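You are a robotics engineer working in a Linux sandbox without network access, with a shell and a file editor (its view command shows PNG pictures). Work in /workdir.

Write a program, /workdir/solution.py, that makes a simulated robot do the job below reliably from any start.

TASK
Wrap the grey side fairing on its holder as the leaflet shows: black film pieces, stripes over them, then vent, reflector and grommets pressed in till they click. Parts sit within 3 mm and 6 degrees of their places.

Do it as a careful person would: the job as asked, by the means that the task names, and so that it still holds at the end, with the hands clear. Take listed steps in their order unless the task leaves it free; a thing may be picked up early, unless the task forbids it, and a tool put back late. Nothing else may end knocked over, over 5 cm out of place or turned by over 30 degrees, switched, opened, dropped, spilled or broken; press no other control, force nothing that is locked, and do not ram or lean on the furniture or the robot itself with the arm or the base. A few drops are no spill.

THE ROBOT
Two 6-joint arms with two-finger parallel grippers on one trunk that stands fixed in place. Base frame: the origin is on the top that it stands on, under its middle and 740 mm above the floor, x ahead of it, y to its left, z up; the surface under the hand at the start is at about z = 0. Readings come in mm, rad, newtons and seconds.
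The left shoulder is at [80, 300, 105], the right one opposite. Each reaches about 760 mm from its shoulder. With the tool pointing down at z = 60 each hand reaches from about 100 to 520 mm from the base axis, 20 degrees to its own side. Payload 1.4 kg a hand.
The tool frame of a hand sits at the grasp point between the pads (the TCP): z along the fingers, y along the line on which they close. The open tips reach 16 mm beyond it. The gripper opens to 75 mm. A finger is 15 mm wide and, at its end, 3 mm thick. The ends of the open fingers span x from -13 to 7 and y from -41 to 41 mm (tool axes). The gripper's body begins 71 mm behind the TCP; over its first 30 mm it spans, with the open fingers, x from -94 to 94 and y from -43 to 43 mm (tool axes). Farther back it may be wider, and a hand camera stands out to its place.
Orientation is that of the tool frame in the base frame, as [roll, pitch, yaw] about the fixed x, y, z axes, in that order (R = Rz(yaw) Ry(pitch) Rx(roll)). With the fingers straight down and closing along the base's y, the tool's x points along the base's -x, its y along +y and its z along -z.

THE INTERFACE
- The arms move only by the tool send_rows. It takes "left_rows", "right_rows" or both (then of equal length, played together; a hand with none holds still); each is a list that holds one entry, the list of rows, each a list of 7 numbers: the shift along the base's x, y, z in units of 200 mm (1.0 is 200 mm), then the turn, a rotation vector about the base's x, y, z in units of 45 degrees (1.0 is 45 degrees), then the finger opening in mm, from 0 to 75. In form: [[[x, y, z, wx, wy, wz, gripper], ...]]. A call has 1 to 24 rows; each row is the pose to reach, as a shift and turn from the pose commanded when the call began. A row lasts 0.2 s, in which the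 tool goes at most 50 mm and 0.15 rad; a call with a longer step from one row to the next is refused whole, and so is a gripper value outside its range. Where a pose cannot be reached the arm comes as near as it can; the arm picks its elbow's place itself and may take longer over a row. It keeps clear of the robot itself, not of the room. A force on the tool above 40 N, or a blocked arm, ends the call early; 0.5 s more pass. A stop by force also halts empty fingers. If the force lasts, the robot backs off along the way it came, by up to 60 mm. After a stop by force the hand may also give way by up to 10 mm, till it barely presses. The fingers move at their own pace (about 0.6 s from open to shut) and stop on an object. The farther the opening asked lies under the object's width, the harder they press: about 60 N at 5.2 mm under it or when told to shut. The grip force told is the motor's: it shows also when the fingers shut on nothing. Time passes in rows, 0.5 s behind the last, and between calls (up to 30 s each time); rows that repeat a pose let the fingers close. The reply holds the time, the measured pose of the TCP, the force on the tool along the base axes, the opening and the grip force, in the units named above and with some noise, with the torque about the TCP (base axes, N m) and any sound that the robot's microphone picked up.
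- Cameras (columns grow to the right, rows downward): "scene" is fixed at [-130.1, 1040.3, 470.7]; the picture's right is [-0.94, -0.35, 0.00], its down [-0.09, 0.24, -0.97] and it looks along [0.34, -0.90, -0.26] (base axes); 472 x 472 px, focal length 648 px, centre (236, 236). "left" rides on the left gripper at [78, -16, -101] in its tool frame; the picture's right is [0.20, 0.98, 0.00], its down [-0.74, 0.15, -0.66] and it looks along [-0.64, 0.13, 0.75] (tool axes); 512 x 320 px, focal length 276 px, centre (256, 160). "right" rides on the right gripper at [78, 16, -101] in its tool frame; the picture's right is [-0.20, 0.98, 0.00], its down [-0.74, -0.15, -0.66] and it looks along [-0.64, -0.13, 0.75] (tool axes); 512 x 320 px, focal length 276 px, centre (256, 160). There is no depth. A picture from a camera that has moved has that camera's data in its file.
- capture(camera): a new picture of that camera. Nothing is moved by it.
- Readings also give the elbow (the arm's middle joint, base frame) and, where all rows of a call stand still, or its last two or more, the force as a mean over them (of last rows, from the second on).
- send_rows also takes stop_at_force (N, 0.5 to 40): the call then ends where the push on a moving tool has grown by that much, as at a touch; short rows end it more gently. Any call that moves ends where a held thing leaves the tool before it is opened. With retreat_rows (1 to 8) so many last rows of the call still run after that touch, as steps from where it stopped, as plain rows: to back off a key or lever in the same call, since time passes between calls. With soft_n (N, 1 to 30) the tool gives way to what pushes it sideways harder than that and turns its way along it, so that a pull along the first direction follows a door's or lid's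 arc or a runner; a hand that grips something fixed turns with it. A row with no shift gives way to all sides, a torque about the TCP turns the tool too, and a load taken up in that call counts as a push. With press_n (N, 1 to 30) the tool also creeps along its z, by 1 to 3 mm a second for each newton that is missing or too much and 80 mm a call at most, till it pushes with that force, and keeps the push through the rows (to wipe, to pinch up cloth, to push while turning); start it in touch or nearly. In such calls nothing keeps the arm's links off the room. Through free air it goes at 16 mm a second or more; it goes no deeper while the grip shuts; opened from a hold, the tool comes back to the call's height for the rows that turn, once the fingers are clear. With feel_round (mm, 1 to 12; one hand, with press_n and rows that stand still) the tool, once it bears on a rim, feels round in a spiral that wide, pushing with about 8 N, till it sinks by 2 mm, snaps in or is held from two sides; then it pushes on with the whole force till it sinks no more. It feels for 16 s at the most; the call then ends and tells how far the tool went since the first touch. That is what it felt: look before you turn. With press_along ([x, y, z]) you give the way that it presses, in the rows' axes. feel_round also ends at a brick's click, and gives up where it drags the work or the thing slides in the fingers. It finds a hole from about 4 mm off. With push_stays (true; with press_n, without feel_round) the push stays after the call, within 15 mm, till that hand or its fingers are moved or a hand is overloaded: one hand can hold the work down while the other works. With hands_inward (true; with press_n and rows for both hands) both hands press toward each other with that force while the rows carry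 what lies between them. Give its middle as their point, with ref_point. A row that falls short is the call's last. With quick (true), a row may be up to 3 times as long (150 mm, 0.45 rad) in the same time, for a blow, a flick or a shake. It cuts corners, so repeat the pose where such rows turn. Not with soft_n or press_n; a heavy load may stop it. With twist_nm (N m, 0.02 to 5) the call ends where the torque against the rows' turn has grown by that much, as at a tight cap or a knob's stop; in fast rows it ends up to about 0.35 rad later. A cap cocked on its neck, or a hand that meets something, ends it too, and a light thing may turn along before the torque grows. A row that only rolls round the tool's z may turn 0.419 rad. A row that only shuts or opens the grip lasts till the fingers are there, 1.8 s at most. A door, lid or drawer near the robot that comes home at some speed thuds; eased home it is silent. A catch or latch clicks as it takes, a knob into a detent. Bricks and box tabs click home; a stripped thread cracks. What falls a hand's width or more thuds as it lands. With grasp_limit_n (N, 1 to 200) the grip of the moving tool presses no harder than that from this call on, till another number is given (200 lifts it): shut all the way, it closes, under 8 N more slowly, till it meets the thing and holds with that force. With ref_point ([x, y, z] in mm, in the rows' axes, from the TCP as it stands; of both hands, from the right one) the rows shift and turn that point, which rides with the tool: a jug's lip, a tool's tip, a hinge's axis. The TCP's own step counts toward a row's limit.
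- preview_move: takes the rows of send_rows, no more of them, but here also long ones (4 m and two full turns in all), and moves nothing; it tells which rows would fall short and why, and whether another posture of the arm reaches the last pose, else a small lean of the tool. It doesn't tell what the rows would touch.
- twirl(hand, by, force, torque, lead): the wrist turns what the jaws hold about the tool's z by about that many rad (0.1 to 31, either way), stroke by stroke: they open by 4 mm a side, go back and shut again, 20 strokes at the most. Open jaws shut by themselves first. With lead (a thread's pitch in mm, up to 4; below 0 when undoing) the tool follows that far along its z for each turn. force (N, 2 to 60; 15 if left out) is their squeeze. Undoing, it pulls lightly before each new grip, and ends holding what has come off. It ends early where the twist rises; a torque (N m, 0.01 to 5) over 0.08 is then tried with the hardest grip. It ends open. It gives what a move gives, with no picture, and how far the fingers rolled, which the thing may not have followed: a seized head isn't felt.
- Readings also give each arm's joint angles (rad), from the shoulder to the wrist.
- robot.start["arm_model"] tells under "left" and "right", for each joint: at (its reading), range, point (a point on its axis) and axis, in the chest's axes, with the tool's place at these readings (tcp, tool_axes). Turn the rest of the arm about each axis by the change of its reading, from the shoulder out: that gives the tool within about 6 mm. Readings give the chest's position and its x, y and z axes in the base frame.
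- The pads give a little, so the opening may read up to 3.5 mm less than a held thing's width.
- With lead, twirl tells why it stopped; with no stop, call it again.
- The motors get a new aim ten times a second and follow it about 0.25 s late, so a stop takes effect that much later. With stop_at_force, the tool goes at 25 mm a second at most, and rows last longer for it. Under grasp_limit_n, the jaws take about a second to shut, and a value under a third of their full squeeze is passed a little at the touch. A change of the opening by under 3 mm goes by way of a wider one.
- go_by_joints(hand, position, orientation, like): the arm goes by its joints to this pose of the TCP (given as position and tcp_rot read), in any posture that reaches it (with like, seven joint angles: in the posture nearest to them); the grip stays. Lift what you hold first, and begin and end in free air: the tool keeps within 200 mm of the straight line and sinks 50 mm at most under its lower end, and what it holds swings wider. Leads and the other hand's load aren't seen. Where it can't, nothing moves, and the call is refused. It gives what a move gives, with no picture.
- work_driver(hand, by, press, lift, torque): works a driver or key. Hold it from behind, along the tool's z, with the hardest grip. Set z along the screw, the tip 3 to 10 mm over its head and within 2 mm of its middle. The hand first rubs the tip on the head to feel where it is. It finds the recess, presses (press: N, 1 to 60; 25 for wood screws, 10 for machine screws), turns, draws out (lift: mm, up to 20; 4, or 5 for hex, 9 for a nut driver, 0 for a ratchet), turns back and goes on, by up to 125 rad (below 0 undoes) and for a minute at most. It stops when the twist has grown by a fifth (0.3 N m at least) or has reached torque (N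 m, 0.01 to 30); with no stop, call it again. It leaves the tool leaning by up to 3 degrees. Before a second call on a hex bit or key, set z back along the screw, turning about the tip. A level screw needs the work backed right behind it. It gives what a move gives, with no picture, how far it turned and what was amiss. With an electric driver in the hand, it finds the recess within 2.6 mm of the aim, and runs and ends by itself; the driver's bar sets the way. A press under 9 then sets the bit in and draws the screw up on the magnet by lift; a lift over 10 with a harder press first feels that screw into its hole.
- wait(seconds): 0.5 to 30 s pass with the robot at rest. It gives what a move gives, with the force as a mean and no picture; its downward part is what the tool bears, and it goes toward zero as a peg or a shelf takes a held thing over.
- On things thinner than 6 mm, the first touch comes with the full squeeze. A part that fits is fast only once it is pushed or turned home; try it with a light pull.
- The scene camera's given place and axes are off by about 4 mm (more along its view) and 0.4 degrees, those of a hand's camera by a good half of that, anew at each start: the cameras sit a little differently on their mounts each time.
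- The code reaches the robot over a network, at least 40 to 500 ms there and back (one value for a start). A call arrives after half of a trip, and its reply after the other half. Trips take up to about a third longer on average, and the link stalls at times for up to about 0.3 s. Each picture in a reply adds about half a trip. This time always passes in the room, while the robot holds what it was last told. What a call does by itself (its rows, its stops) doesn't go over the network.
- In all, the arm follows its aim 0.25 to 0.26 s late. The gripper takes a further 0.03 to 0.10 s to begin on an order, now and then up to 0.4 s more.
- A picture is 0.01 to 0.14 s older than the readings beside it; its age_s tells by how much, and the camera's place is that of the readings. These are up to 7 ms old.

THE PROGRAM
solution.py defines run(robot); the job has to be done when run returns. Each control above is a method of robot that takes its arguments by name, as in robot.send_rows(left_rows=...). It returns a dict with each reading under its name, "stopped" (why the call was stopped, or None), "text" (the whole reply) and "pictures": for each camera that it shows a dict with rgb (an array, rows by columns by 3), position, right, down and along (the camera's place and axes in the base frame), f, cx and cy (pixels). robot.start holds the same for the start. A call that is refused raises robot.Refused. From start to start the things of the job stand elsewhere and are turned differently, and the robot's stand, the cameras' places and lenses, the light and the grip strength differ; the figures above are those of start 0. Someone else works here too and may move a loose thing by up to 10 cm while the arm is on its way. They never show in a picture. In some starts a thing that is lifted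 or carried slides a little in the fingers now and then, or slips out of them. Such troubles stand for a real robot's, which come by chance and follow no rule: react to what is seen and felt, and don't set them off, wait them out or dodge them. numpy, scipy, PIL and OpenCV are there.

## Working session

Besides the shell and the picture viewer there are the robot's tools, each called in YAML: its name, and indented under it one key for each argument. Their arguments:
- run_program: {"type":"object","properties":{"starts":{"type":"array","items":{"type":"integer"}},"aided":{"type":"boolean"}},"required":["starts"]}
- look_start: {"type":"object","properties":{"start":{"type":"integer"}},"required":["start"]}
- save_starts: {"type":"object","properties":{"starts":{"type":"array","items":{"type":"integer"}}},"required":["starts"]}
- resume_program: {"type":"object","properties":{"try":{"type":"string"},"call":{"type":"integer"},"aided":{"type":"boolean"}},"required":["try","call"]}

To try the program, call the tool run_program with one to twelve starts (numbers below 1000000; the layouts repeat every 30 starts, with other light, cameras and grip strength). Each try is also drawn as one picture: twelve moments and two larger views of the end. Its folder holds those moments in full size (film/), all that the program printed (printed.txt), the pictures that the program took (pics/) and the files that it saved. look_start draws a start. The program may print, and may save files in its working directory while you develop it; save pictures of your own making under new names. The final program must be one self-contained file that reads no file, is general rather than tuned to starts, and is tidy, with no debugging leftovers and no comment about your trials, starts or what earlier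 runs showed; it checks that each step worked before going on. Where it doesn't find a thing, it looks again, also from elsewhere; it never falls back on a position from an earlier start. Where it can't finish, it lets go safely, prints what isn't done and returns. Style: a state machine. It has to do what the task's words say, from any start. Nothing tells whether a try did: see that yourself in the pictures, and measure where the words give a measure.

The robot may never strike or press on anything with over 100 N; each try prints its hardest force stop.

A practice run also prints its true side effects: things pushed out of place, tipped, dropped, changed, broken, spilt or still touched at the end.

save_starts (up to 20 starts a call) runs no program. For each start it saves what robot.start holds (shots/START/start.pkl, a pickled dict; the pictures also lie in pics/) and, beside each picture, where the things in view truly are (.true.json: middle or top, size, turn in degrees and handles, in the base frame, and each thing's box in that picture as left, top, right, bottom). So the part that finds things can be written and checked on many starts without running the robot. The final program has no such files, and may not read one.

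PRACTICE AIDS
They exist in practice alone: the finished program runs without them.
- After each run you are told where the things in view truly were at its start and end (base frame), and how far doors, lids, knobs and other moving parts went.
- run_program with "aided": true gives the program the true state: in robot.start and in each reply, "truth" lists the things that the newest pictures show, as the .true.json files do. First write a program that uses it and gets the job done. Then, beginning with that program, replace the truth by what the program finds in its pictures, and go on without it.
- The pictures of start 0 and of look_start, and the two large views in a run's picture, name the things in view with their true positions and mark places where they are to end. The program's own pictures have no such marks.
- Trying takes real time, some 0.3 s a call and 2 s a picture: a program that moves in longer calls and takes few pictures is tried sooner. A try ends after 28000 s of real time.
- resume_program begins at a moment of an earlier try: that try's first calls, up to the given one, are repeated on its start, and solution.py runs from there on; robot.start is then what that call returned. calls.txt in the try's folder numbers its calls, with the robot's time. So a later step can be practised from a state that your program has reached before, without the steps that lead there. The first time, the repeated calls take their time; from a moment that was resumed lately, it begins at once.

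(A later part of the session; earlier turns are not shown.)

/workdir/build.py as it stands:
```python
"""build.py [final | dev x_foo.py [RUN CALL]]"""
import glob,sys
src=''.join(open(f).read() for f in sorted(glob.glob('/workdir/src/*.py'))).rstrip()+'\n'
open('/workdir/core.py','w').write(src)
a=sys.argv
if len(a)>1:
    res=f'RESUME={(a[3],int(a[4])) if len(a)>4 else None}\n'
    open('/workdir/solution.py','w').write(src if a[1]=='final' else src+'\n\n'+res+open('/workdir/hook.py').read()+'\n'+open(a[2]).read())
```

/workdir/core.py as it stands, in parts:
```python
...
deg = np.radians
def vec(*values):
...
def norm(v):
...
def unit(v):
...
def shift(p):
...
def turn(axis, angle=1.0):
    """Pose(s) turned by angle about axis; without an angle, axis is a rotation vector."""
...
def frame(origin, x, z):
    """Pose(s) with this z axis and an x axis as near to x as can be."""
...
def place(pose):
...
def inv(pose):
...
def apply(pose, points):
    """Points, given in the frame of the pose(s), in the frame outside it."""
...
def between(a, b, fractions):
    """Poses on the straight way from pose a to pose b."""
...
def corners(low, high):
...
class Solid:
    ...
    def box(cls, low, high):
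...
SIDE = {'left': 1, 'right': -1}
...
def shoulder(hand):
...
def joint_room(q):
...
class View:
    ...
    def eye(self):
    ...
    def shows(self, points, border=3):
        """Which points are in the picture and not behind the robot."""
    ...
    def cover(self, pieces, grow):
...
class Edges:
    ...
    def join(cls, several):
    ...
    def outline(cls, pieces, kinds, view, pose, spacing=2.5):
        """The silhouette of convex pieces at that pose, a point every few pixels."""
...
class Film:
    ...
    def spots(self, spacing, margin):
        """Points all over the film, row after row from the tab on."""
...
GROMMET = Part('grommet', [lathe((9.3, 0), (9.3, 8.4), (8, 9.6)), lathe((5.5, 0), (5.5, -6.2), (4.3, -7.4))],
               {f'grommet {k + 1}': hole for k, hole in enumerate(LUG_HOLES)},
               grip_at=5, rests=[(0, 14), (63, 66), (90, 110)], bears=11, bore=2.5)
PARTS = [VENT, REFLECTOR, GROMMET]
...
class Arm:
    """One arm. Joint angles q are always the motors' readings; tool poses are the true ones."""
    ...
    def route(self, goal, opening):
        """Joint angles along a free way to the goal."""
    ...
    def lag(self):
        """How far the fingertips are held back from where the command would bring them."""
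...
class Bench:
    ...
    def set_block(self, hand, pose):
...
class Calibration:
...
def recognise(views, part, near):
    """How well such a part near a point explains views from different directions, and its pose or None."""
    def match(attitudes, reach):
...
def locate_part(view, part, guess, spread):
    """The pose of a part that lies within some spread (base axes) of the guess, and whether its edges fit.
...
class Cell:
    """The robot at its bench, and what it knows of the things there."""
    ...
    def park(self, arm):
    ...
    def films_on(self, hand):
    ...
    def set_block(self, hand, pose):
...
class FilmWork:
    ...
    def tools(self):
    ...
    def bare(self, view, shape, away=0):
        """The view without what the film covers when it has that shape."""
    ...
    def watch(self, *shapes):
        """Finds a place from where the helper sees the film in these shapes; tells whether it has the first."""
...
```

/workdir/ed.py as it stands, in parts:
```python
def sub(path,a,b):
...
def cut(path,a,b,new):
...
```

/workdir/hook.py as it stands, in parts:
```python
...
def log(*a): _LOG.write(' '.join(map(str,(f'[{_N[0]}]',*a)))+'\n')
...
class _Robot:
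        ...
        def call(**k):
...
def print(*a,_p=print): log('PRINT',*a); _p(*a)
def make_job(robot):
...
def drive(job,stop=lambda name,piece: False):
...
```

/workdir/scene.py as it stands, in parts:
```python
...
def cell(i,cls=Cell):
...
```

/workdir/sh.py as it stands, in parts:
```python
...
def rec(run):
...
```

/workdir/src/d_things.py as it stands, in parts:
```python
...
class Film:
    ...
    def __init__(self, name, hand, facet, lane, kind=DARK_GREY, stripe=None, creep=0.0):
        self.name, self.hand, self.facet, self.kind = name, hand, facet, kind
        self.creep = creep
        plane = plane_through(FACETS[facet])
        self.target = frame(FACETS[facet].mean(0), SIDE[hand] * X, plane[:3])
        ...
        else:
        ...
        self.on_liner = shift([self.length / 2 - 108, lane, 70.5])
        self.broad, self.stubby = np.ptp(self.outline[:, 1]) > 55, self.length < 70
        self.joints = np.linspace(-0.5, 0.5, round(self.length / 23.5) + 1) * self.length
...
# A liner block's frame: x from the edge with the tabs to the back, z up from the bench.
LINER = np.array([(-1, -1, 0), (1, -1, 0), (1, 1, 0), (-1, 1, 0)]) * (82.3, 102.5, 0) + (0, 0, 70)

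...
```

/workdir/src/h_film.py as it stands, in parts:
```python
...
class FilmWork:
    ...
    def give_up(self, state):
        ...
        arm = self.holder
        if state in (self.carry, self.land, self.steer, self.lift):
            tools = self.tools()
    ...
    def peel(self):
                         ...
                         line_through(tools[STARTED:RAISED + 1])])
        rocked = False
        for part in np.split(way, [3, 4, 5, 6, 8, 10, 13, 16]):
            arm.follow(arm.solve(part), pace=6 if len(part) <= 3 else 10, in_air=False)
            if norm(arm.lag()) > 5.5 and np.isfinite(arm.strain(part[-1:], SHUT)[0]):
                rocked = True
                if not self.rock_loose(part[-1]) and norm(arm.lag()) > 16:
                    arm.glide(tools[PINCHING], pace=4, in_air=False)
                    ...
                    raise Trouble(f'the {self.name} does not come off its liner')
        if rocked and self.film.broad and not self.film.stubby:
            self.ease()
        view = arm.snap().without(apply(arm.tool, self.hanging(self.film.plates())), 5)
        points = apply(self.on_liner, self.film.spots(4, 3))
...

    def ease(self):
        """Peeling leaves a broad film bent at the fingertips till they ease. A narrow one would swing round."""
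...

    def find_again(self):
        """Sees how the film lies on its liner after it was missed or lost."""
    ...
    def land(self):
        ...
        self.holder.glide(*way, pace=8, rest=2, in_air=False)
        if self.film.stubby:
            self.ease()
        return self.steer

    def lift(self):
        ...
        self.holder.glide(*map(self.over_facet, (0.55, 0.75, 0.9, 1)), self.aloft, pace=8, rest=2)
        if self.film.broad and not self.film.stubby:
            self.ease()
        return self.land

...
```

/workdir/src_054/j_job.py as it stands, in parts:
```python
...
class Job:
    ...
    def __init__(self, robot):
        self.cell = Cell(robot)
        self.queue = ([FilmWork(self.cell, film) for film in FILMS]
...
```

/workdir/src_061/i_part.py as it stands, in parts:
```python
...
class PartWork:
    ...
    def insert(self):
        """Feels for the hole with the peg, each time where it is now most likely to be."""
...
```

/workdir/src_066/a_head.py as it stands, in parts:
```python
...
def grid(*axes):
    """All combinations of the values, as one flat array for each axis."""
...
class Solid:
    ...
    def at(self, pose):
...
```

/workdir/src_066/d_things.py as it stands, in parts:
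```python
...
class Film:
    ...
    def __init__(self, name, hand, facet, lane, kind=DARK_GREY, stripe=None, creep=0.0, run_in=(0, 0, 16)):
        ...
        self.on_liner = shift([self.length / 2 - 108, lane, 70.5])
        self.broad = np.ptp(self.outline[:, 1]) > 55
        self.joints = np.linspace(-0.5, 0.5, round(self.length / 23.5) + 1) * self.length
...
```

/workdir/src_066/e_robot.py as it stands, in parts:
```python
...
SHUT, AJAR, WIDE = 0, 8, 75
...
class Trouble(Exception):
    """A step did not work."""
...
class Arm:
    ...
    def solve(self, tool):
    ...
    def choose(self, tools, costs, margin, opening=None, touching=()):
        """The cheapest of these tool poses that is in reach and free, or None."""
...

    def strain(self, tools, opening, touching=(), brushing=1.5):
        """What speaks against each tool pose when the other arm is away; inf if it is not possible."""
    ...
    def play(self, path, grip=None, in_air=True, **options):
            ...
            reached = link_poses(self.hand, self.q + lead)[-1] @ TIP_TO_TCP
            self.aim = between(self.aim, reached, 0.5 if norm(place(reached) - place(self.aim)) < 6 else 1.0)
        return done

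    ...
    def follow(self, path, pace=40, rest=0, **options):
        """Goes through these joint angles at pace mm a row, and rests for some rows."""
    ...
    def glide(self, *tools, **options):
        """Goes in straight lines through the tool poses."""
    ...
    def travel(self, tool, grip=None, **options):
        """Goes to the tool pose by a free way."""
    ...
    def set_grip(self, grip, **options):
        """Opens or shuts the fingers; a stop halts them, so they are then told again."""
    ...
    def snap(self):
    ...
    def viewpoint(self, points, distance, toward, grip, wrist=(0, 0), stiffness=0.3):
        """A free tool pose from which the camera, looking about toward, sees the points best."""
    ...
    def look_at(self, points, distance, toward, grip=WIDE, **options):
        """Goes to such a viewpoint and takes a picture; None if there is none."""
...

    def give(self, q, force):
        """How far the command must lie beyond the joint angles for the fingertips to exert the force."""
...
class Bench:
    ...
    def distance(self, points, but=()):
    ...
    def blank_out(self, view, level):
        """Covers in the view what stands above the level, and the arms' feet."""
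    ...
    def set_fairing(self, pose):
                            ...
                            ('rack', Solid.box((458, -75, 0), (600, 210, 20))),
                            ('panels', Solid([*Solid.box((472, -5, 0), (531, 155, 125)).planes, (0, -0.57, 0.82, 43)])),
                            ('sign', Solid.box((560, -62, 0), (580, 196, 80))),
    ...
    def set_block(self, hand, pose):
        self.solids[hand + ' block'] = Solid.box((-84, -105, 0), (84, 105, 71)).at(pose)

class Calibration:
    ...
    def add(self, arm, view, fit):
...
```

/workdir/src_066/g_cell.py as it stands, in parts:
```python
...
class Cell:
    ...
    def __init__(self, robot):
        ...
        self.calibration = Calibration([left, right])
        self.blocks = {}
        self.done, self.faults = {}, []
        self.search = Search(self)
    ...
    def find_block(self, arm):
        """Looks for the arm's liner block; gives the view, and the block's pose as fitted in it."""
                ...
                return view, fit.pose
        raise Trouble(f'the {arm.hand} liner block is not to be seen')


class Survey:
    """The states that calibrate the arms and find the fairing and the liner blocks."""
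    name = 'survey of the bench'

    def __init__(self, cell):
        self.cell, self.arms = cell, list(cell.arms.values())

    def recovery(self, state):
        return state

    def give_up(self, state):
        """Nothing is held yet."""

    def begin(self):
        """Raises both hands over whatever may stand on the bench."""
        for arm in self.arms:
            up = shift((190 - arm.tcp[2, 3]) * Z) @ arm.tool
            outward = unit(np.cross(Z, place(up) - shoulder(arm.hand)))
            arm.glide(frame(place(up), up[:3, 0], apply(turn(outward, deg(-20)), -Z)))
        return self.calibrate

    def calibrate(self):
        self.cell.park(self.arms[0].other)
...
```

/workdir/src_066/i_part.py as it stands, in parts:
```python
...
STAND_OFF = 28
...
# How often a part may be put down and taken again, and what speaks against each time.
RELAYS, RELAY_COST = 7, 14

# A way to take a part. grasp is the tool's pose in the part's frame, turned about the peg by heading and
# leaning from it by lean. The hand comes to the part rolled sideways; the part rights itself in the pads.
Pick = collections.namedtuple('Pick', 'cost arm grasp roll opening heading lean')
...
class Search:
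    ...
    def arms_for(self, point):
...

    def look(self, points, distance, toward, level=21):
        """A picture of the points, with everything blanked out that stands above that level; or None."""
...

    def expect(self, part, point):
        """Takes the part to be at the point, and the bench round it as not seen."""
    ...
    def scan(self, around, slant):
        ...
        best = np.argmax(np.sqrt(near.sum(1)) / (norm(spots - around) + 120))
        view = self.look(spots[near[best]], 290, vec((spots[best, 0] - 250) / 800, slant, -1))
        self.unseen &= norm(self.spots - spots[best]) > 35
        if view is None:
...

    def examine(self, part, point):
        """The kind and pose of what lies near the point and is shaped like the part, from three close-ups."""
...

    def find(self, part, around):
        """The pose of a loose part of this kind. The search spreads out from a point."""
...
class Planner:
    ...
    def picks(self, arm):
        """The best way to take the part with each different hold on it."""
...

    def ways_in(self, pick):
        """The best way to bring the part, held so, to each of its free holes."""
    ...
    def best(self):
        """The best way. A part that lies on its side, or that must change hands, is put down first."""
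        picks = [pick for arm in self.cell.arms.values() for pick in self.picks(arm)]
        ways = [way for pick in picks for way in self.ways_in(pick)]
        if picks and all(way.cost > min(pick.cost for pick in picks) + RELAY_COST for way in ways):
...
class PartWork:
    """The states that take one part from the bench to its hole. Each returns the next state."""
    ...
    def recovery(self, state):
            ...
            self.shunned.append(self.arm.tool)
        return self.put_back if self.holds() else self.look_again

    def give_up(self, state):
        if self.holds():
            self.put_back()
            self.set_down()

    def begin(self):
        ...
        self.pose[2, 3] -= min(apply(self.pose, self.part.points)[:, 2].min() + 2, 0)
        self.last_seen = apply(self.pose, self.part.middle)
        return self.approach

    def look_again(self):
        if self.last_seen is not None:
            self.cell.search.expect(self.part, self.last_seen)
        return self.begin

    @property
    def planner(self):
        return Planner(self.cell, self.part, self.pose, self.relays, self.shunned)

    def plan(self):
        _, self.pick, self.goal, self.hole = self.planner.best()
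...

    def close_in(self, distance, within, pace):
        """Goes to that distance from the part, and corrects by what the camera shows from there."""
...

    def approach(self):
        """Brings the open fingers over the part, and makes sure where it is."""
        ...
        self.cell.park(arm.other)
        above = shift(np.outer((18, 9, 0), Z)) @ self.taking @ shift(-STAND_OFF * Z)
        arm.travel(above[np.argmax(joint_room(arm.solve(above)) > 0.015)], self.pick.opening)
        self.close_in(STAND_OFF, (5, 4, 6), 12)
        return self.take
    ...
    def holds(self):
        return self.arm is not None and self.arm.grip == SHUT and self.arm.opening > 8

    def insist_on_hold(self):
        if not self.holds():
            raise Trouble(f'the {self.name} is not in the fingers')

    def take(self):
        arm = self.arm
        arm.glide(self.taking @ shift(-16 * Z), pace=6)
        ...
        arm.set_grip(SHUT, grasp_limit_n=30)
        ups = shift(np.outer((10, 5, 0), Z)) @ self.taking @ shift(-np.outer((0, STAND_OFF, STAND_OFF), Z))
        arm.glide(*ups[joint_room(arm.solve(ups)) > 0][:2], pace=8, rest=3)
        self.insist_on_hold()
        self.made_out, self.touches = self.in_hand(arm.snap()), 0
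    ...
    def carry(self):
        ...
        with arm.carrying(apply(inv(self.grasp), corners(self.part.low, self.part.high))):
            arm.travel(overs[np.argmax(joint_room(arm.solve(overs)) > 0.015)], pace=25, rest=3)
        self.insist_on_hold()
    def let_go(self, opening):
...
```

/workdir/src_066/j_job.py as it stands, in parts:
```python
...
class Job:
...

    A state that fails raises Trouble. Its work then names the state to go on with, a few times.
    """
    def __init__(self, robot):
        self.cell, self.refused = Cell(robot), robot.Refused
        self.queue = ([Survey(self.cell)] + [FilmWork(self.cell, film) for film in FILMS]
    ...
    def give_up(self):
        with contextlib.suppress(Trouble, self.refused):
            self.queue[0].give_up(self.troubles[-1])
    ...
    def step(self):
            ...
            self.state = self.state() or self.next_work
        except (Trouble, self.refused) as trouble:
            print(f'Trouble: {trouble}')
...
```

```bash
cd /workdir && python3 - <<'E'
from ed import *
p='src/i_part.py'
cut(p,"    def look(self, points, distance","    def expect(self",'''    def look(self, arm, points, distance, toward, level=21):
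        """A picture of the points, with everything blanked out that stands above that level; or None."""
        self.cell.park(arm.other)
        view = arm.look_at(points, distance, toward)
        if view is None:
            return None
        view.cover([apply(block @ film.on_liner, film.outline)
                    for hand, block in self.cell.blocks.items() for film in self.cell.films_on(hand)], 7)
        return self.cell.bench.blank_out(view, level)

''')
sub(p,"""        view = self.look(spots[near[best]], 290, vec((spots[best, 0] - 250) / 800, slant, -1))
""","""        patch, toward = spots[near[best]], vec((spots[best, 0] - 250) / 800, slant, -1)
        first, second = self.arms_for(patch.mean(0))
        view = self.look(first, patch, 290, toward) or self.look(second, patch, 290, toward)
""")
cut(p,"    def examine(self","    def find(self, part",'''    def close_ups(self, arm, part, point):
        """Up to three pictures of a part near the point, from different directions."""
        level = max(point[2] + 3, 21)
        rim = corners((-1, -1, 0), (1, 1, 0))[::2] * 0.8 * part.radius + (*point[:2], level + 1)
        points = np.vstack([rim, point, point])
        outward = unit((point - shoulder(arm.hand)) * (1, 1, 0))
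        views = [self.look(arm, points, 160, toward, level) or self.look(arm, points, 250, toward, level)
                 for toward in vec(0.75, 0.1, 0.75)[:, None] * apply(turn(Z, deg([-50, 0, 50])), outward) - Z]
        return [view for view in views if view is not None]

    def examine(self, part, point):
        """The kind and pose of what lies near the point and is shaped like the part, as one camera sees it."""
        first, second = self.arms_for(point)
        views = self.close_ups(first, part, point)
        if len(views) < 2:
            views = max(views, self.close_ups(second, part, point), key=len)
        matches = [(*recognise(views, kind, point), kind) for kind in PARTS if views and kind.round == part.round]
        _, pose, kind = max([(0, None, None), *matches], key=lambda match: match[0])
        return kind, pose

''')
sub(p,"""        return self.put_back if self.holds() else self.look_again
""","""        if self.holds():
            return self.put_back
        return self.back_off if state == self.take else self.look_again
""")
sub(p,"""    def look_again(self):
""","""    def back_off(self):
        self.let_go(self.pick.opening)
        return self.look_again

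    def look_again(self):
""")
cut(p,"    def close_in(self","    def approach(self)",'''    def astray(self, distance):
        """How far the tool is, along its axes, from standing off that far from the part."""
        return abs(place(inv(self.taking @ shift(-distance * Z)) @ self.arm.tool))

    def close_in(self, distance, within, pace):
        """Goes to that distance from the part, and corrects by what the camera shows from there."""
        arm = self.arm
        for _ in range(3):
            arm.glide(self.taking @ shift(-distance * Z), pace=pace, rest=3)
            view = self.cell.bench.blank_out(arm.snap(), apply(self.pose, self.part.middle)[2] + 3)
            if norm(self.astray(distance)) > 12 or view.shows(apply(self.pose, self.part.points)).mean() < 0.3:
                break
            pose, _ = locate_part(view, self.part, self.pose, vec(3, 3, 1.7) * (1 + distance / 100))
            if pose is None:
                raise Trouble(f'the {self.name} is no longer where it was')
            self.pose = pose
            if (self.astray(distance) < within).all():
                break
        if (self.astray(distance) > np.add(within, 4)).any():
            raise Trouble(f'the {arm.hand} hand does not get to the {self.name}')

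''')
sub(p,"""        above = shift(np.outer((18, 9, 0), Z)) @ self.taking @ shift(-STAND_OFF * Z)
        arm.travel(above[np.argmax(joint_room(arm.solve(above)) > 0.015)], self.pick.opening)
""","""        arm.travel(arm.first_in_reach(shift(np.outer((18, 9, 0), Z)) @ self.taking @ shift(-STAND_OFF * Z)),
                   self.pick.opening)
""")
sub(p,"self.arm.grip == SHUT and self.arm.opening > 8","self.arm.grip == SHUT and self.arm.opening > 1")
sub(p,"""            raise Trouble(f'the {self.name} is not in the fingers')
""","""            raise Trouble(f'the {self.name} is not in the fingers')
        if self.hole is not None and self.arm.opening < 8:
            raise Trouble(f'the {self.name} is held by its edge only')
""")
sub(p,"""        ups = shift(np.outer((10, 5, 0), Z)) @ self.taking @ shift(-np.outer((0, STAND_OFF, STAND_OFF), Z))
        arm.glide(*ups[joint_room(arm.solve(ups)) > 0][:2], pace=8, rest=3)
""","""        arm.glide(arm.first_in_reach(shift(np.outer((10, 0), Z)) @ self.taking),
                  arm.first_in_reach(shift(np.outer((5, 0), Z)) @ self.taking @ shift(-STAND_OFF * Z)), pace=8, rest=3)
""")
sub(p,"""            arm.travel(overs[np.argmax(joint_room(arm.solve(overs)) > 0.015)], pace=25, rest=3)""",
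"""            arm.travel(arm.first_in_reach(overs), pace=25, rest=3)""")
p='src/e_robot.py'
sub(p,"""    def strain(self, tools""","""    def first_in_reach(self, tools):
        \"\"\"The first of these tool poses that is in reach, or else the last.\"\"\"
        return tools[np.argmax(np.r_[joint_room(self.solve(tools[:-1])) > 0.015, True])]

    def strain(self, tools""")
sub(p,"""            self.aim = between(self.aim, reached, 0.5 if norm(place(reached) - place(self.aim)) < 6 else 1.0)
""","""            miss = norm(place(reached) - place(self.aim))
            self.aim = between(self.aim, reached, 0.5 if miss < 6 else min(12 / miss, 1.0))
""")
sub(p,"Solid.box((472, -5, 0), (531, 155, 125))","Solid.box((462, -5, 0), (531, 155, 125))")
p='src/j_job.py'
sub(p,"self.cell, self.refused = Cell(robot), robot.Refused","self.cell = Cell(robot)")
s=open(p).read().replace("contextlib.suppress(Trouble, self.refused)","contextlib.suppress(Exception)").replace("except (Trouble, self.refused) as trouble:","except Exception as trouble:").replace("A state that fails raises Trouble. Its work then names the state to go on with, a few times.","A state that fails raises Trouble, or the robot refuses a call. Its work then names the state to go on\n    with, a few times."); open(p,'w').write(s)
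E
cat > t_pplan.py <<'E'
"""plans and viewpoints for all parts at their true places (upright assumed)"""
from scene import *
import sys,time
def home(c):
    for a in c.arms.values(): a.q=a.solve(frame(vec(330,380*SIDE[a.hand],210),-X,vec(.55,.15*SIDE[a.hand],-.82)))
def views(c,part,point):
    def look(arm,points,distance,toward,level=21):
        t=arm.viewpoint(points,distance,toward,WIDE)
        if t is not None: got.append('%s%d%s'%(arm.hand[0],np.degrees(np.arccos(unit(place(t@arm.mount)-point)[2])),'f'*(distance>200))); return 1
    got=[]; c.search.look=look
    import core; core.recognise=lambda *a:(0,None)
    c.search.examine(part,point); return '/'.join(got)
if __name__=='__main__':
  for i in map(int,sys.argv[1:] or range(30)):
    c=cell(i); out=[]; c.search.bare[:]=True
    for part in PARTS:
        for t in [t for t in c.things if part.name in t['name']]:
            home(c); w=PartWork(c,part); w.pose=shift(t['centre'])@turn(Z,deg(t['yaw']))@shift(-part.middle); v=views(c,part,vec(*t['centre'][:2],11))
            d=min(c.bench.solids[h+' block'].distance(place(w.pose)) for h in c.blocks)
            try: w.plan()
            except Trouble: out.append(f"{part.name[0]}FAIL{vec(*t['centre']).round()} d{d:.0f}"); continue
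            out.append(part.name[0]+w.arm.hand[0]+('-RELAY' if w.hole is None else '')+(' c%.0f l%.0f d%.0f'%(w.pick.cost,np.degrees(w.pick.lean),d) if w.pick.cost>2.5 else '')+('r' if w.pick.roll else '')+(' '+v if v.count('/')<2 or 'f' in v else ''))
            if w.hole: c.done[w.hole]=0
    print(i,'|'.join(out),flush=True)
E
python3 build.py >/dev/null; (timeout 280 python3 t_pplan.py $(seq 0 14) > /tmp/a.txt 2>&1 & timeout 280 python3 t_pplan.py $(seq 15 29) > /tmp/b.txt 2>&1; wait); cat /tmp/a.txt /tmp/b.txt | cut -c1-150; python3 - <<'E'
import ck
for run,cs in (('063_start1041',(506,522)),('063_start1046',(498,520)),('063_start1043',(736,))):
    R=ck.rec(run)
    for c in cs: print(run,c,R[c][2]['left_opening'],R[c][2]['right_opening'])
E
```

```text
0 vr|gr|gr
1 vl c3 l10 d104|gr|gr|gr
2 vlr|rl|gr|gr|gr
3 vl|rl|gl|gl|gr
4 vl|gr|gr|gr
5 vl|rl|gl|gr|gr c3 l-20 d36
6 vl|rr|gr|gr
7 vr|rr|gr|gr|gr
8 vl|rl|gr|gr|gr c19 l-20 d36r r35f/r5f/r35f
9 vl|rl|gr|gl|gr
10 vl|rr|gl|gr|gr
11 vl|rl|gr|gr|gr
12 vl|rl|gl|gl|gl
13 vr-RELAY l26f/l6/l35|rlr|gl|gl|gr
14 rl|gr|gl|gr
15 vl|rr c3 l-20 d36r|gr|gr|gr
16 vl c10 l-10 d166r|rrr|gr|gr|gr
17 vl|rr|gr|gr|gl
18 vl|rr c4 l0 d167r|gr|gr
19 vr|rr|gr|gl
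20 vr|gr|gr|gr
21 vl|rr|gr|gr|gr
22 vl|rr|gl|gr|gr
23 vr|rr|gr|gr|gFAIL[ 429. -563.    9.] d28
24 vr|rr c7 l-10 d132r|gr|gr
25 vl|gr|gr
26 vl-RELAY|rl|gr|gr|gr
27 vl|gr|gr
28 vl|rl|gr|gl
29 vl|rr|gr|gr|gr
063_start1041 506 0.0 74.7
063_start1041 522 0.0 74.7
063_start1046 498 75.0 1.9
063_start1046 520 2.0 75.0
063_start1043 736 75.1 0.0
```

```bash
cd /workdir && python3 - <<'E'
from ed import *
p='src/g_cell.py'
sub(p,"        self.blocks = {}\n","        self.blocks, self.shoved = {}, set()\n")
sub(p,"""        raise Trouble(f'the {arm.hand} liner block is not to be seen')
""","""        raise Trouble(f'the {arm.hand} liner block is not to be seen')

    def shove_block(self, arm, point):
        \"\"\"Slides the arm's liner block 2 cm away from a point beside it, with the shut fingertips.\"\"\"
        self.shoved.add(arm.hand)
        block = self.blocks[arm.hand]
        beside = apply(inv(block), point)
        side = np.sign(beside) * np.eye(3)[np.argmax((abs(beside) - BLOCK)[:2])]
        normal = block[:3, :3] @ side
        lean, around, roll = grid(deg([0, 10, 20, 30]), deg(np.arange(0, 360, 90)), deg(np.arange(0, 360, 90)))
        tools = (frame(apply(block, side * (BLOCK + 16) + 52 * Z), normal, -Z)
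                 @ turn(Z, around) @ turn(Y, lean) @ turn(Z, roll))
        self.park(arm.other)
        tool = arm.choose(tools, lean / deg(10) + 3 * abs(tools[:, :3, 2] @ normal), 5, SHUT)
        if tool is None:
            raise Trouble(f'the {arm.hand} arm cannot push its liner block aside')
        arm.travel(arm.first_in_reach(shift(np.outer((35, 25), Z)) @ tool), SHUT, rest=2)
        arm.glide(tool, pace=8, rest=2)
        for way in range(20, 76, 5):
            arm.follow(arm.solve(shift(-way * normal) @ tool)[None], pace=5, rest=2, in_air=False)
            if (place(tool) - place(arm.tool)) @ normal > 29:
                break
        arm.glide(tool, shift(25 * Z) @ tool, pace=10)
        self.find_block(arm)
""")
p='src/d_things.py'
sub(p,"LINER = np.array(","BLOCK = vec(84, 105, 71)\nLINER = np.array(")
p='src/e_robot.py'
sub(p,"Solid.box((-84, -105, 0), (84, 105, 71)).at(pose)","Solid.box(BLOCK * (-1, -1, 0), BLOCK).at(pose)")
p='src/i_part.py'
sub(p,"RELAYS, RELAY_COST = 7, 14\n","RELAYS, RELAY_COST = 7, 14\n# With more than this against taking a part, a liner block beside it is pushed away.\nCRAMPED = 12\n")
sub(p,"""        self.last_seen = apply(self.pose, self.part.middle)
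        return self.approach
""","""        self.last_seen = apply(self.pose, self.part.middle)
        return self.make_room

    def make_room(self):
        \"\"\"Pushes a liner block away, once at most, if the hand does not fit between it and the part.\"\"\"
        cell = self.cell
        for hand, arm in cell.arms.items():
            near = hand not in cell.shoved and cell.bench.solids[hand + ' block'].distance(self.last_seen) < 45
            if near and all(pick.cost > CRAMPED for pick in self.planner.all_picks()):
                cell.shove_block(arm, self.last_seen)
                return self.look_again
        return self.approach
""")
sub(p,"""    def ways_in(self, pick):""","""    def all_picks(self):
        return [pick for arm in self.cell.arms.values() for pick in self.picks(arm)]

    def ways_in(self, pick):""")
sub(p,"        picks = [pick for arm in self.cell.arms.values() for pick in self.picks(arm)]\n        ways","        picks = self.all_picks()\n        ways")
# both broad films are eased once they rest on the fairing
p='src/h_film.py'
sub(p,"""        rocked = False
""","")
sub(p,"""                rocked = True
""","")
sub(p,"""        if rocked and self.film.broad and not self.film.stubby:
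            self.ease()
""","")
sub(p,"""        if self.film.broad and not self.film.stubby:
            self.ease()
""","")
cut(p,"    def ease(self):","    def find_again(self):","")
sub(p,"""        if self.film.stubby:
            self.ease()
        return self.steer
""","""        return self.ease if self.film.broad else self.steer

    def ease(self):
        \"\"\"Peeling leaves a broad film bent at the fingertips. It settles on the fairing as they ease.\"\"\"
        self.holder.set_grip(3)
        self.holder.set_grip(SHUT)
        return self.steer
""")
sub(p,"if state in (self.carry, self.land, self.steer, self.lift):","if state in (self.carry, self.land, self.ease, self.steer, self.lift):")
p='src/d_things.py'
sub(p,"self.broad, self.stubby = np.ptp(self.outline[:, 1]) > 55, self.length < 70","self.broad = np.ptp(self.outline[:, 1]) > 55")
E
grep -n "def peel" -A24 src/h_film.py; sed -n 1,147p src/a_head.py; ls t_*.py
```

```text
210:    def peel(self):
211-        """Lifts the plate behind the tab straight up first, for pushed along itself it would jam."""
212-        arm, tools = self.holder, self.tools()
213-        upward = shift(self.cell.blocks[arm.hand][:3, :3] @ vec(4, 0, 11))
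214-        lifted = upward @ tools[PINCHING]
215-        way = np.vstack([line_through([tools[PINCHING], lifted]), between(lifted, tools[STARTED], np.arange(1, 11) / 10),
216-                         line_through(tools[STARTED:RAISED + 1])])
217-        for part in np.split(way, [3, 4, 5, 6, 8, 10, 13, 16]):
218-            arm.follow(arm.solve(part), pace=6 if len(part) <= 3 else 10, in_air=False)
219-            if norm(arm.lag()) > 5.5 and np.isfinite(arm.strain(part[-1:], SHUT)[0]):
220-                if not self.rock_loose(part[-1]) and norm(arm.lag()) > 16:
221-                    arm.glide(tools[PINCHING], pace=4, in_air=False)
222-                    self.let_go(tools[PINCHING] @ BEFORE_TAB)
223-                    raise Trouble(f'the {self.name} does not come off its liner')
224-        view = arm.snap().without(apply(arm.tool, self.hanging(self.film.plates())), 5)
225-        points = apply(self.on_liner, self.film.spots(4, 3))
226-        points = apply(self.cell.blocks[arm.hand], points[points[:, 0] > LINER[0, 0] + 3])
227-        points = points[view.shows(points)]
228-        if len(points) > 5 and (whiteness(*view.colours(view.project(points))) > 0).mean() < 0.45:
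229-            raise Trouble(f'the {self.name} is still on its liner')
230-        return self.carry
231-
232-    def find_again(self):
233-        """Sees how the film lies on its liner after it was missed or lost."""
234-        view, block = self.cell.find_block(self.holder)
"""Wraps the grey side fairing: four black films, two stripes, then vent, reflector and grommets.

The job is a state machine (class Job, at the end). Everything is found with the hand cameras by
fitting shape models to edges in the pictures; the fits to the fairing also calibrate the arms.
Lengths are in mm, angles in rad, poses are 4 x 4 matrices in the base frame. A tool pose has
its origin between the fingertips.
"""
import collections
import contextlib
import copy
import functools
import itertools

import cv2
import numpy as np
from scipy.optimize import minimize
from scipy.sparse.csgraph import dijkstra
from scipy.spatial.transform import Rotation

# ---------------------------------------------------------------------------------- geometry

X, Y, Z = np.eye(3)
deg = np.radians


def vec(*values):
    return np.array(values, float)


def norm(v):
    return np.linalg.norm(v, axis=-1)


def unit(v):
    return v / np.maximum(norm(v), 1e-9)[..., None]


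def shift(p):
    p = np.asarray(p, float)
    pose = np.tile(np.eye(4), p.shape[:-1] + (1, 1))
    pose[..., :3, 3] = p
    return pose


def turn(axis, angle=1.0):
    """Pose(s) turned by angle about axis; without an angle, axis is a rotation vector."""
    w = np.asarray(angle, float)[..., None] * axis
    pose = shift(np.zeros(w.shape))
    pose[..., :3, :3] = Rotation.from_rotvec(w.reshape(-1, 3)).as_matrix().reshape(w.shape + (3,))
    return pose


def frame(origin, x, z):
    """Pose(s) with this z axis and an x axis as near to x as can be."""
    origin, x, z = np.broadcast_arrays(origin, x, unit(z))
    y = unit(np.cross(z, x))
    pose = shift(origin)
    pose[..., :3, :3] = np.stack([np.cross(y, z), y, z], -1)
    return pose


def place(pose):
    return pose[..., :3, 3]


def rotvec(pose):
    r = pose[..., :3, :3]
    return Rotation.from_matrix(r.reshape(-1, 3, 3)).as_rotvec().reshape(r.shape[:-1])


def inv(pose):
    return np.linalg.inv(pose)


def apply(pose, points):
    """Points, given in the frame of the pose(s), in the frame outside it."""
    moved = points @ np.swapaxes(pose[..., :3, :3], -1, -2)
    return moved + (place(pose) if np.ndim(points) == 1 else place(pose)[..., None, :])


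def nudge(step):
    """The small pose with this shift and rotation vector."""
    return shift(step[..., :3]) @ turn(step[..., 3:])


def step_of(pose):
    return np.concatenate([place(pose), rotvec(pose)], -1)


def spaced(a, b, spacing, least=1):
    """Evenly spaced fractions of the way from a to b, without the start."""
    count = max(least, int(np.ceil(norm(np.subtract(b, a)) / spacing)))
    return np.arange(1, count + 1) / count


def between(a, b, fractions):
    """Poses on the straight way from pose a to pose b."""
    poses = turn(rotvec(b @ inv(a)), fractions) @ a
    poses[..., :3, 3] = place(a) + np.asarray(fractions)[..., None] * (place(b) - place(a))
    return poses


def line_through(poses):
    """Poses close together on the straight lines from the first pose through the others."""
    return np.concatenate([between(a, b, spaced(place(a), place(b), 6, 3)) for a, b in zip(poses, poses[1:])])


def grid(*axes):
    """All combinations of the values, as one flat array for each axis."""
    return [a.ravel() for a in np.meshgrid(*axes, indexing='ij')]


def corners(low, high):
    return np.array(list(itertools.product(*zip(low, high))), float)


def sides(polygon):
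    return zip(polygon, np.roll(polygon, -1, 0))


class Solid:
    """A convex body, given by its planes (outward normal, offset)."""

    def __init__(self, planes):
        self.planes = np.asarray(planes, float)

    @classmethod
    def box(cls, low, high):
        return cls(np.c_[np.vstack([np.eye(3), -np.eye(3)]), np.r_[high, np.negative(low)]])

    def at(self, pose):
        normals = self.planes[:, :3] @ pose[:3, :3].T
        return Solid(np.c_[normals, self.planes[:, 3] + normals @ place(pose)])

    def distance(self, points):
        return (points @ self.planes[:, :3].T - self.planes[:, 3]).max(-1)

    def hides(self, points, eye, slack=0.4):
        """Which points lie behind the body, seen from eye."""
        out = points @ self.planes[:, :3].T - self.planes[:, 3] + slack
        rate = (eye - points) @ self.planes[:, :3].T
        cross = -out / np.where(abs(rate) < 1e-9, 1e-9, rate)
        enter = np.where(rate < 0, cross, 0).max(-1)
        leave = np.where(rate >= 0, cross, 1).min(-1)
        return np.maximum(enter, 0) < np.minimum(leave, 1)


t_al.py
t_body.py
t_chain.py
t_chain2.py
t_cmd.py
t_col.py
t_dep.py
t_droop.py
t_ex.py
t_f.py
t_fakepart.py
t_g.py
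t_gone.py
t_h.py
t_h2.py
t_held.py
t_hinge.py
t_ih.py
t_ih2.py
t_jump.py
t_kink.py
t_low.py
t_lv.py
t_ov.py
t_parts.py
t_path.py
t_pb.py
t_pg.py
t_pin.py
t_pin2.py
t_pin3.py
t_pin4.py
t_plan.py
t_plie.py
t_pplan.py
t_prev.py
t_prev2.py
t_prev3.py
t_prev4.py
t_probe.py
t_q4.py
t_rec.py
t_rec2.py
t_rec3.py
t_side.py
t_str.py
t_tr.py
t_way.py
t_why.py
t_why2.py
```

```bash
cd /workdir && cat > x_pp.py <<'E'
LIMITS[:]=[8,600]
watch(Cell,'shove_block',lambda r,s,a,p: log('RES shoved',place(s.blocks[a.hand])))
_f=Arm.follow
def _fl(s,*a,**k):
    r=_f(s,*a,**k)
    if _sys._getframe(1).f_code.co_name=='shove_block': log('RES shove',place(s.tool),s.lag(),s.force)
    return r
Arm.follow=_fl
watch(PartWork,'close_in',lambda r,s,d,w,p: log('astray',d,s.astray(d)))
@dev
def run(robot):
    global SPACING
    SPACING=24
    job=make_job(robot)
    job.queue[1:]=[job.queue[3]]+job.queue[7:]
    drive(job)
E
python3 build.py dev x_pp.py && timeout 200 python3 smoke.py 2>&1 | tail -3; python3 build.py >/dev/null; cat > t_shove.py <<'E'
from t_pplan import *
for i in (23,8):
    c=cell(i); home(c); c.search.bare[:]=True
    t=min([t for t in c.things if 'grommet' in t['name']],key=lambda t:c.bench.solids['right block'].distance(vec(*t['centre'])))
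    a=c.arms['right']; c.park=lambda a:None; c.find_block=lambda a:None
    def tr(tool,*k,**kk): print('travel',place(tool),tool[:3,0],tool[:3,2]); a.route(a.solve(tool),75); a.q=a.solve(tool)
    a.travel=tr; a.glide=lambda *t,**k: None
    def fo(q,**k): a.q=q[-1]; print(round(float(joint_room(q[-1])),2),end=' ')
    a.follow=fo
    c.shove_block(a,vec(*t['centre']))
    b=c.blocks['right']; c.set_block('right',b@shift([0,20,0])); home(c)
    w=PartWork(c,GROMMET); w.pose=shift(t['centre'])@shift(-GROMMET.middle); w.plan(); print(t['centre'],w.pick.cost,w.pick.roll)
E
python3 t_shove.py
```

```text
smoke ok after 13 calls
Traceback (most recent call last):
  File "/workdir/t_shove.py", line 10, in <module>
    c.shove_block(a,vec(*t['centre']))
    ~~~~~~~~~~~~~^^^^^^^^^^^^^^^^^^^^^
  File "/workdir/core.py", line 1501, in shove_block
    raise Trouble(f'the {arm.hand} arm cannot push its liner block aside')
core.Trouble: the right arm cannot push its liner block aside
```

```bash
cd /workdir && cat > /tmp/d.py <<'E'
import sys; sys.path.insert(0,'/workdir')
from t_pplan import *
c=cell(23); home(c); a=c.arms['right']; block=c.blocks['right']; side=vec(0,-1,0); normal=block[:3,:3]@side
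for lean,around,roll in zip(*grid([0,10],[0,90,180,270],[0,90,180,270])):
    t=frame(apply(block, side * (BLOCK + 16) + 52 * Z), normal, -Z)@turn(Z,deg(around))@turn(Y,deg(lean))@turn(Z,deg(roll))
    q=a.solve(t)
    if joint_room(q)>0 and (lean or not around): print(lean,around,roll,place(t),why(a,q,0))
E
python3 /tmp/d.py
```

```text
0 0 0 [ 459. -551.   52.] q [ -27.   42.   60.   78.   -0. -117.] jroom 0.01 room -inf right block -4.1 ball 37/168
10 0 0 [ 459. -551.   52.] q [ -24.   37.   71.   68.    9. -114.] jroom 0.07 room -7.1 right block -7.1 ball 37/168
10 0 90 [ 459. -551.   52.] q [-26.  58.  32.  85.   9. -27.] jroom 0.04 room 3.2 right block 3.2 ball 50/168
10 0 180 [ 459. -551.   52.] q [-33.  50.  46.  79.   8.  56.] jroom 0.16 room -5.3 panels -5.3 ball 89/168
10 270 180 [ 459. -551.   52.] q [-31.  49.  46.  76.  -5. -31.] jroom 0.21 room 1.6 panels 1.6 ball 162/168
10 270 270 [ 459. -551.   52.] q [-39.  46.  54.  72.  -6.  52.] jroom 0.28 room -16.7 panels -16.7 ball 89/168
```

```bash
cd /workdir && python3 - <<'E'
from ed import *
p='src/g_cell.py'
sub(p,"deg([0, 10, 20, 30]), deg(np.arange(0, 360, 90)), deg(np.arange(0, 360, 90)))","deg([0, 10, 20, 30]), deg(np.arange(0, 360, 30)), deg(np.arange(0, 360, 15)))")
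sub(p,"3 * abs(tools[:, :3, 2] @ normal), 5, SHUT)","3 * abs(tools[:, :3, 2] @ normal), 3, SHUT)")
E
python3 build.py >/dev/null; python3 t_shove.py
```

```text
travel [ 459. -551.   87.] [-0.95 -0.26 -0.17] [ 0.17  0.   -0.98]
0.3 0.31 0.32 [429.0, -563.0, 9.0] 21.769198254054718 0.10471975511965978Traceback (most recent call last):
  File "/workdir/t_shove.py", line 10, in <module>
    c.shove_block(a,vec(*t['centre']))
    ~~~~~~~~~~~~~^^^^^^^^^^^^^^^^^^^^^
  File "/workdir/core.py", line 1501, in shove_block
    raise Trouble(f'the {arm.hand} arm cannot push its liner block aside')
core.Trouble: the right arm cannot push its liner block aside
```

```bash
cd /workdir && cat > /tmp/d.py <<'E'
import sys; sys.path.insert(0,'/workdir')
from t_pplan import *
c=cell(8); home(c); a=c.arms['right']; block=c.blocks['right']
for t in c.things:
    if 'grommet' in t['name']: print(t['centre'],apply(inv(block),vec(*t['centre'])))
print(place(c.fairing),place(block))
side=vec(0,-1,0); normal=block[:3,:3]@side
for lean,around,roll in zip(*grid([10,20],[0,90,180,270],[0,90,180,270])):
    t=frame(apply(block, side * (BLOCK + 16) + 52 * Z), normal, -Z)@turn(Z,deg(around))@turn(Y,deg(lean))@turn(Z,deg(roll))
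    q=a.solve(t)
    if joint_room(q)>0 and (lean or not around): print(lean,around,roll,place(t),why(a,q,0))
E
python3 /tmp/d.py; grep -h "examine grommet\|plan grommet\|Trouble" runs/0[56]*_start{8,38,68,98,1028}/log.txt 2>/dev/null | cut -c1-130 | tail -8
```

```text
[263.0, -359.0, 18.0] [-188.96   -0.76   18.  ]
[273.0, -411.0, 13.0] [-173.58  -51.43   13.  ]
[556.0, -523.0, 9.0] [ 119.58 -133.23    9.  ]
[318. -91.   0.] [ 451. -378.    0.]
10 0 0 [ 438.35 -498.34   52.  ] q [ -18.   30.   82.   66.   10. -102.] jroom 0.28 room -7.1 right block -7.1 ball 37/168
10 0 90 [ 438.35 -498.34   52.  ] q [-22.  44.  58.  76.  10. -16.] jroom 0.21 room 3.2 right block 3.2 ball 54/168
10 0 180 [ 438.35 -498.34   52.  ] q [-29.  36.  69.  71.   9.  67.] jroom 0.30 room -4.9 panels -4.9 ball 90/168
10 180 0 [ 438.35 -498.34   52.  ] q [-36.  48.  53.  85.  -9.  59.] jroom 0.06 room -25.6 panels -25.6 ball 105/168
10 180 180 [ 438.35 -498.34   52.  ] q [ -26.   36.   69.   78.   -9. -110.] jroom 0.13 room -1.0 right block -1.0 ball 37/168
10 270 90 [ 438.35 -498.34   52.  ] q [ -23.   23.   91.   57.   -3. -107.] jroom 0.19 room -4.6 right block -4.6 ball 38/168
10 270 180 [ 438.35 -498.34   52.  ] q [-27.  36.  70.  65.  -4. -21.] jroom 0.40 room 4.5 panels 4.5 ball 162/168
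10 270 270 [ 438.35 -498.34   52.  ] q [-35.  31.  79.  61.  -5.  61.] jroom 0.47 room -13.9 panels -13.9 ball 90/168
20 0 0 [ 438.35 -498.34   52.  ] q [-14.  30.  86.  61.  20. -98.] jroom 0.34 room -8.9 right block -8.9 ball 37/168
20 0 90 [ 438.35 -498.34   52.  ] q [-18.  41.  64.  70.  20. -13.] jroom 0.31 room 0.4 right block 0.4 ball 50/168
20 0 180 [ 438.35 -498.34   52.  ] q [-25.  32.  76.  66.  19.  70.] jroom 0.39 room 0.8 right block 0.8 ball 57/168
20 180 180 [ 438.35 -498.34   52.  ] q [ -30.   41.   61.   87.  -18. -116.] jroom 0.02 room -5.6 panels -5.6 ball 165/168
20 270 90 [ 438.35 -498.34   52.  ] q [ -25.   15.  105.   42.   -6. -108.] jroom 0.18 room -4.6 right block -4.6 ball 37/168
20 270 180 [ 438.35 -498.34   52.  ] q [-29.  26.  86.  50.  -8. -22.] jroom 0.67 room 6.1 panels 6.1 ball 162/168
20 270 270 [ 438.35 -498.34   52.  ] q [-37.  23.  93.  46. -10.  60.] jroom 0.72 room -12.6 panels -12.6 ball 90/168
[297] examine grommet [ 557. -519.   11.] (array([ 557.1, -519.2,    4.3]), 'tilt 0')
[297] plan grommet right grommet 1 cost 9.7 lean -30 roll -12 op 27 pick z [ 0.49  0.19 -0.85] x [-0.87  0.03 -0.5 ] place z [ 0.5
[563] examine grommet [ 258. -376.   11.] ('grommet', array([ 261.9, -358.4,   18. ]), 'tilt 0')
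[563] plan grommet right grommet 2 cost 0.0 lean 0 roll 0 op 34 pick z [-0. -0. -1.] x [ 0.66  0.75 -0.  ] place z [-0.  0. -1.] x
[604] examine grommet [ 275. -408.   11.] ('grommet', array([ 272.2, -407.8,   12.5]), 'tilt 1')
[604] plan grommet right grommet 3 cost 0.0 lean 0 roll 0 op 34 pick z [-0.01  0.   -1.  ] x [ 0.8   0.61 -0.01] place z [ 0. -0. 
[675] examine grommet [ 557. -517.   11.] ('grommet', array([ 556.3, -518.4,    1.7]), 'tilt 1')
[675] plan grommet right grommet 1 cost 18.8 lean -20 roll -12 op 26 pick z [ 0.26 -0.28 -0.92] x [-0.2   0.92 -0.34] place z [ 0.
```

```bash
cd /workdir && python3 - <<'E'
from ed import *
p='src/g_cell.py'
cut(p,"    def shove_block(self","class Survey",'''    def shove_block(self, arm, point):
        """Slides the arm's liner block 2 cm away from a point beside it; tells whether the arm could."""
        self.shoved.add(arm.hand)
        self.park(arm.other)
        block = self.blocks[arm.hand]
        beside = apply(inv(block), point)
        lean, around, roll = grid(deg([0, 10, 20, 30]), deg(np.arange(0, 360, 30)), deg(np.arange(0, 360, 15)))
        for side in (np.sign(beside) * (Y, X))[(abs(beside) > BLOCK)[1::-1]]:
            normal = block[:3, :3] @ side
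            tools = (frame(apply(block, side * (BLOCK + 16) + 52 * Z), normal, -Z)
                     @ turn(Z, around) @ turn(Y, lean) @ turn(Z, roll))
            tool = arm.choose(tools, lean / deg(10) + 3 * abs(tools[:, :3, 2] @ normal), 3, SHUT)
            if tool is not None:
                arm.shove(tool, -29 * normal)
                self.find_block(arm)
                return True
        return False


''')
p='src/e_robot.py'
sub(p,"""    def give(self, q, force):""",'''    def shove(self, tool, way):
        """Comes down to the tool pose with shut fingers, and pushes sideways till they have gone that way."""
        self.travel(self.first_in_reach(shift(np.outer((35, 25), Z)) @ tool), SHUT, rest=2)
        self.glide(tool, pace=8, rest=2)
        for share in np.arange(0.7, 2.6, 0.17):
            self.follow(self.solve(shift(share * way) @ tool)[None], pace=5, rest=2, in_air=False)
            if (place(self.tool) - place(tool) - way) @ way > 0:
                break
        self.glide(tool, shift(25 * Z) @ tool, pace=10)

    def give(self, q, force):''')
p='src/i_part.py'
sub(p,"""            if near and all(pick.cost > CRAMPED for pick in self.planner.all_picks()):
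                cell.shove_block(arm, self.last_seen)
                return self.look_again
""","""            cramped = near and all(pick.cost > CRAMPED for pick in self.planner.all_picks())
            if cramped and cell.shove_block(arm, self.last_seen):
                return self.look_again
""")
E
sed -i "s/=='shove_block'/=='shove'/" x_pp.py; python3 build.py >/dev/null; python3 t_shove.py;  python3 build.py dev x_pp.py && timeout 200 python3 smoke.py 2>&1 | tail -3
```

```text
travel [ 459. -551.   87.] [-0.95 -0.26 -0.17] [ 0.17  0.   -0.98]
0.3 0.31 0.32 [429.0, -563.0, 9.0] 21.769198254054718 0.10471975511965978
travel [ 438.35 -498.34   77.  ] [-0.99 -0.16  0.  ] [ 0.  0. -1.]
smoke ok after 13 calls
Traceback (most recent call last):
  File "/workdir/t_shove.py", line 10, in <module>
    c.shove_block(a,vec(*t['centre']))
    ~~~~~~~~~~~~~^^^^^^^^^^^^^^^^^^^^^
  File "/workdir/core.py", line 1511, in shove_block
    arm.shove(tool, -29 * normal)
    ~~~~~~~~~^^^^^^^^^^^^^^^^^^^^
  File "/workdir/core.py", line 1067, in shove
    self.travel(self.first_in_reach(shift(np.outer((35, 25), Z)) @ tool), SHUT, rest=2)
    ~~~~~~~~~~~^^^^^^^^^^^^^^^^^^^^^^^^^^^^^^^^^^^^^^^^^^^^^^^^^^^^^^^^^^^^^^^^^^^^^^^^
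  File "/workdir/t_shove.py", line 6, in tr
    def tr(tool,*k,**kk): print('travel',place(tool),tool[:3,0],tool[:3,2]); a.route(a.solve(tool),75); a.q=a.solve(tool)
                                                                             ~~~~~~~^^^^^^^^^^^^^^^^^^
  File "/workdir/core.py", line 890, in route
    raise Trouble(f'the {self.hand} arm finds no free way')
core.Trouble: the right arm finds no free way
```

```bash
cd /workdir && python3 - <<'E'
from ed import *
p='src/g_cell.py'
sub(p,"""            tool = arm.choose(tools, lean / deg(10) + 3 * abs(tools[:, :3, 2] @ normal), 3, SHUT)
            if tool is not None:
                arm.shove(tool, -29 * normal)
""","""            costs = (lean / deg(10) + 3 * abs(tools[:, :3, 2] @ normal)
                     + sum(arm.strain(shift(height * Z) @ tools, SHUT) for height in (0, 32)))
            if np.isfinite(costs.min()):
                arm.shove(tools[costs.argmin()], -29 * normal, 32)
""")
p='src/e_robot.py'
sub(p,"def shove(self, tool, way):","def shove(self, tool, way, height):")
sub(p,"""        self.travel(self.first_in_reach(shift(np.outer((35, 25), Z)) @ tool), SHUT, rest=2)
""","""        self.set_grip(SHUT)
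        self.travel(shift(height * Z) @ tool, rest=2)
""")
sub(p,"self.glide(tool, shift(25 * Z) @ tool, pace=10)","self.glide(tool, shift(height * Z) @ tool, pace=10)")
E
sed -i "s/a.route(a.solve(tool),75)/a.route(a.solve(tool),0)/; s/a.travel=tr;/a.travel=tr; a.set_grip=lambda g:None;/" t_shove.py; python3 build.py >/dev/null; python3 t_shove.py;  python3 build.py dev x_pp.py && timeout 200 python3 smoke.py 2>&1 | tail -3
```

```text
travel [ 459. -551.   84.] [-0.96 -0.26 -0.12] [ 0.15 -0.09 -0.98]
0.35 0.35 0.36 [429.0, -563.0, 9.0] 21.769198254054718 0.10471975511965978
travel [ 438.35 -498.34   84.  ] [-0.97 -0.16 -0.17] [ 0.17 -0.02 -0.98]
0.43 0.44 0.44 [556.0, -523.0, 9.0] 1.5151181988315745 0.0
smoke ok after 13 calls
```

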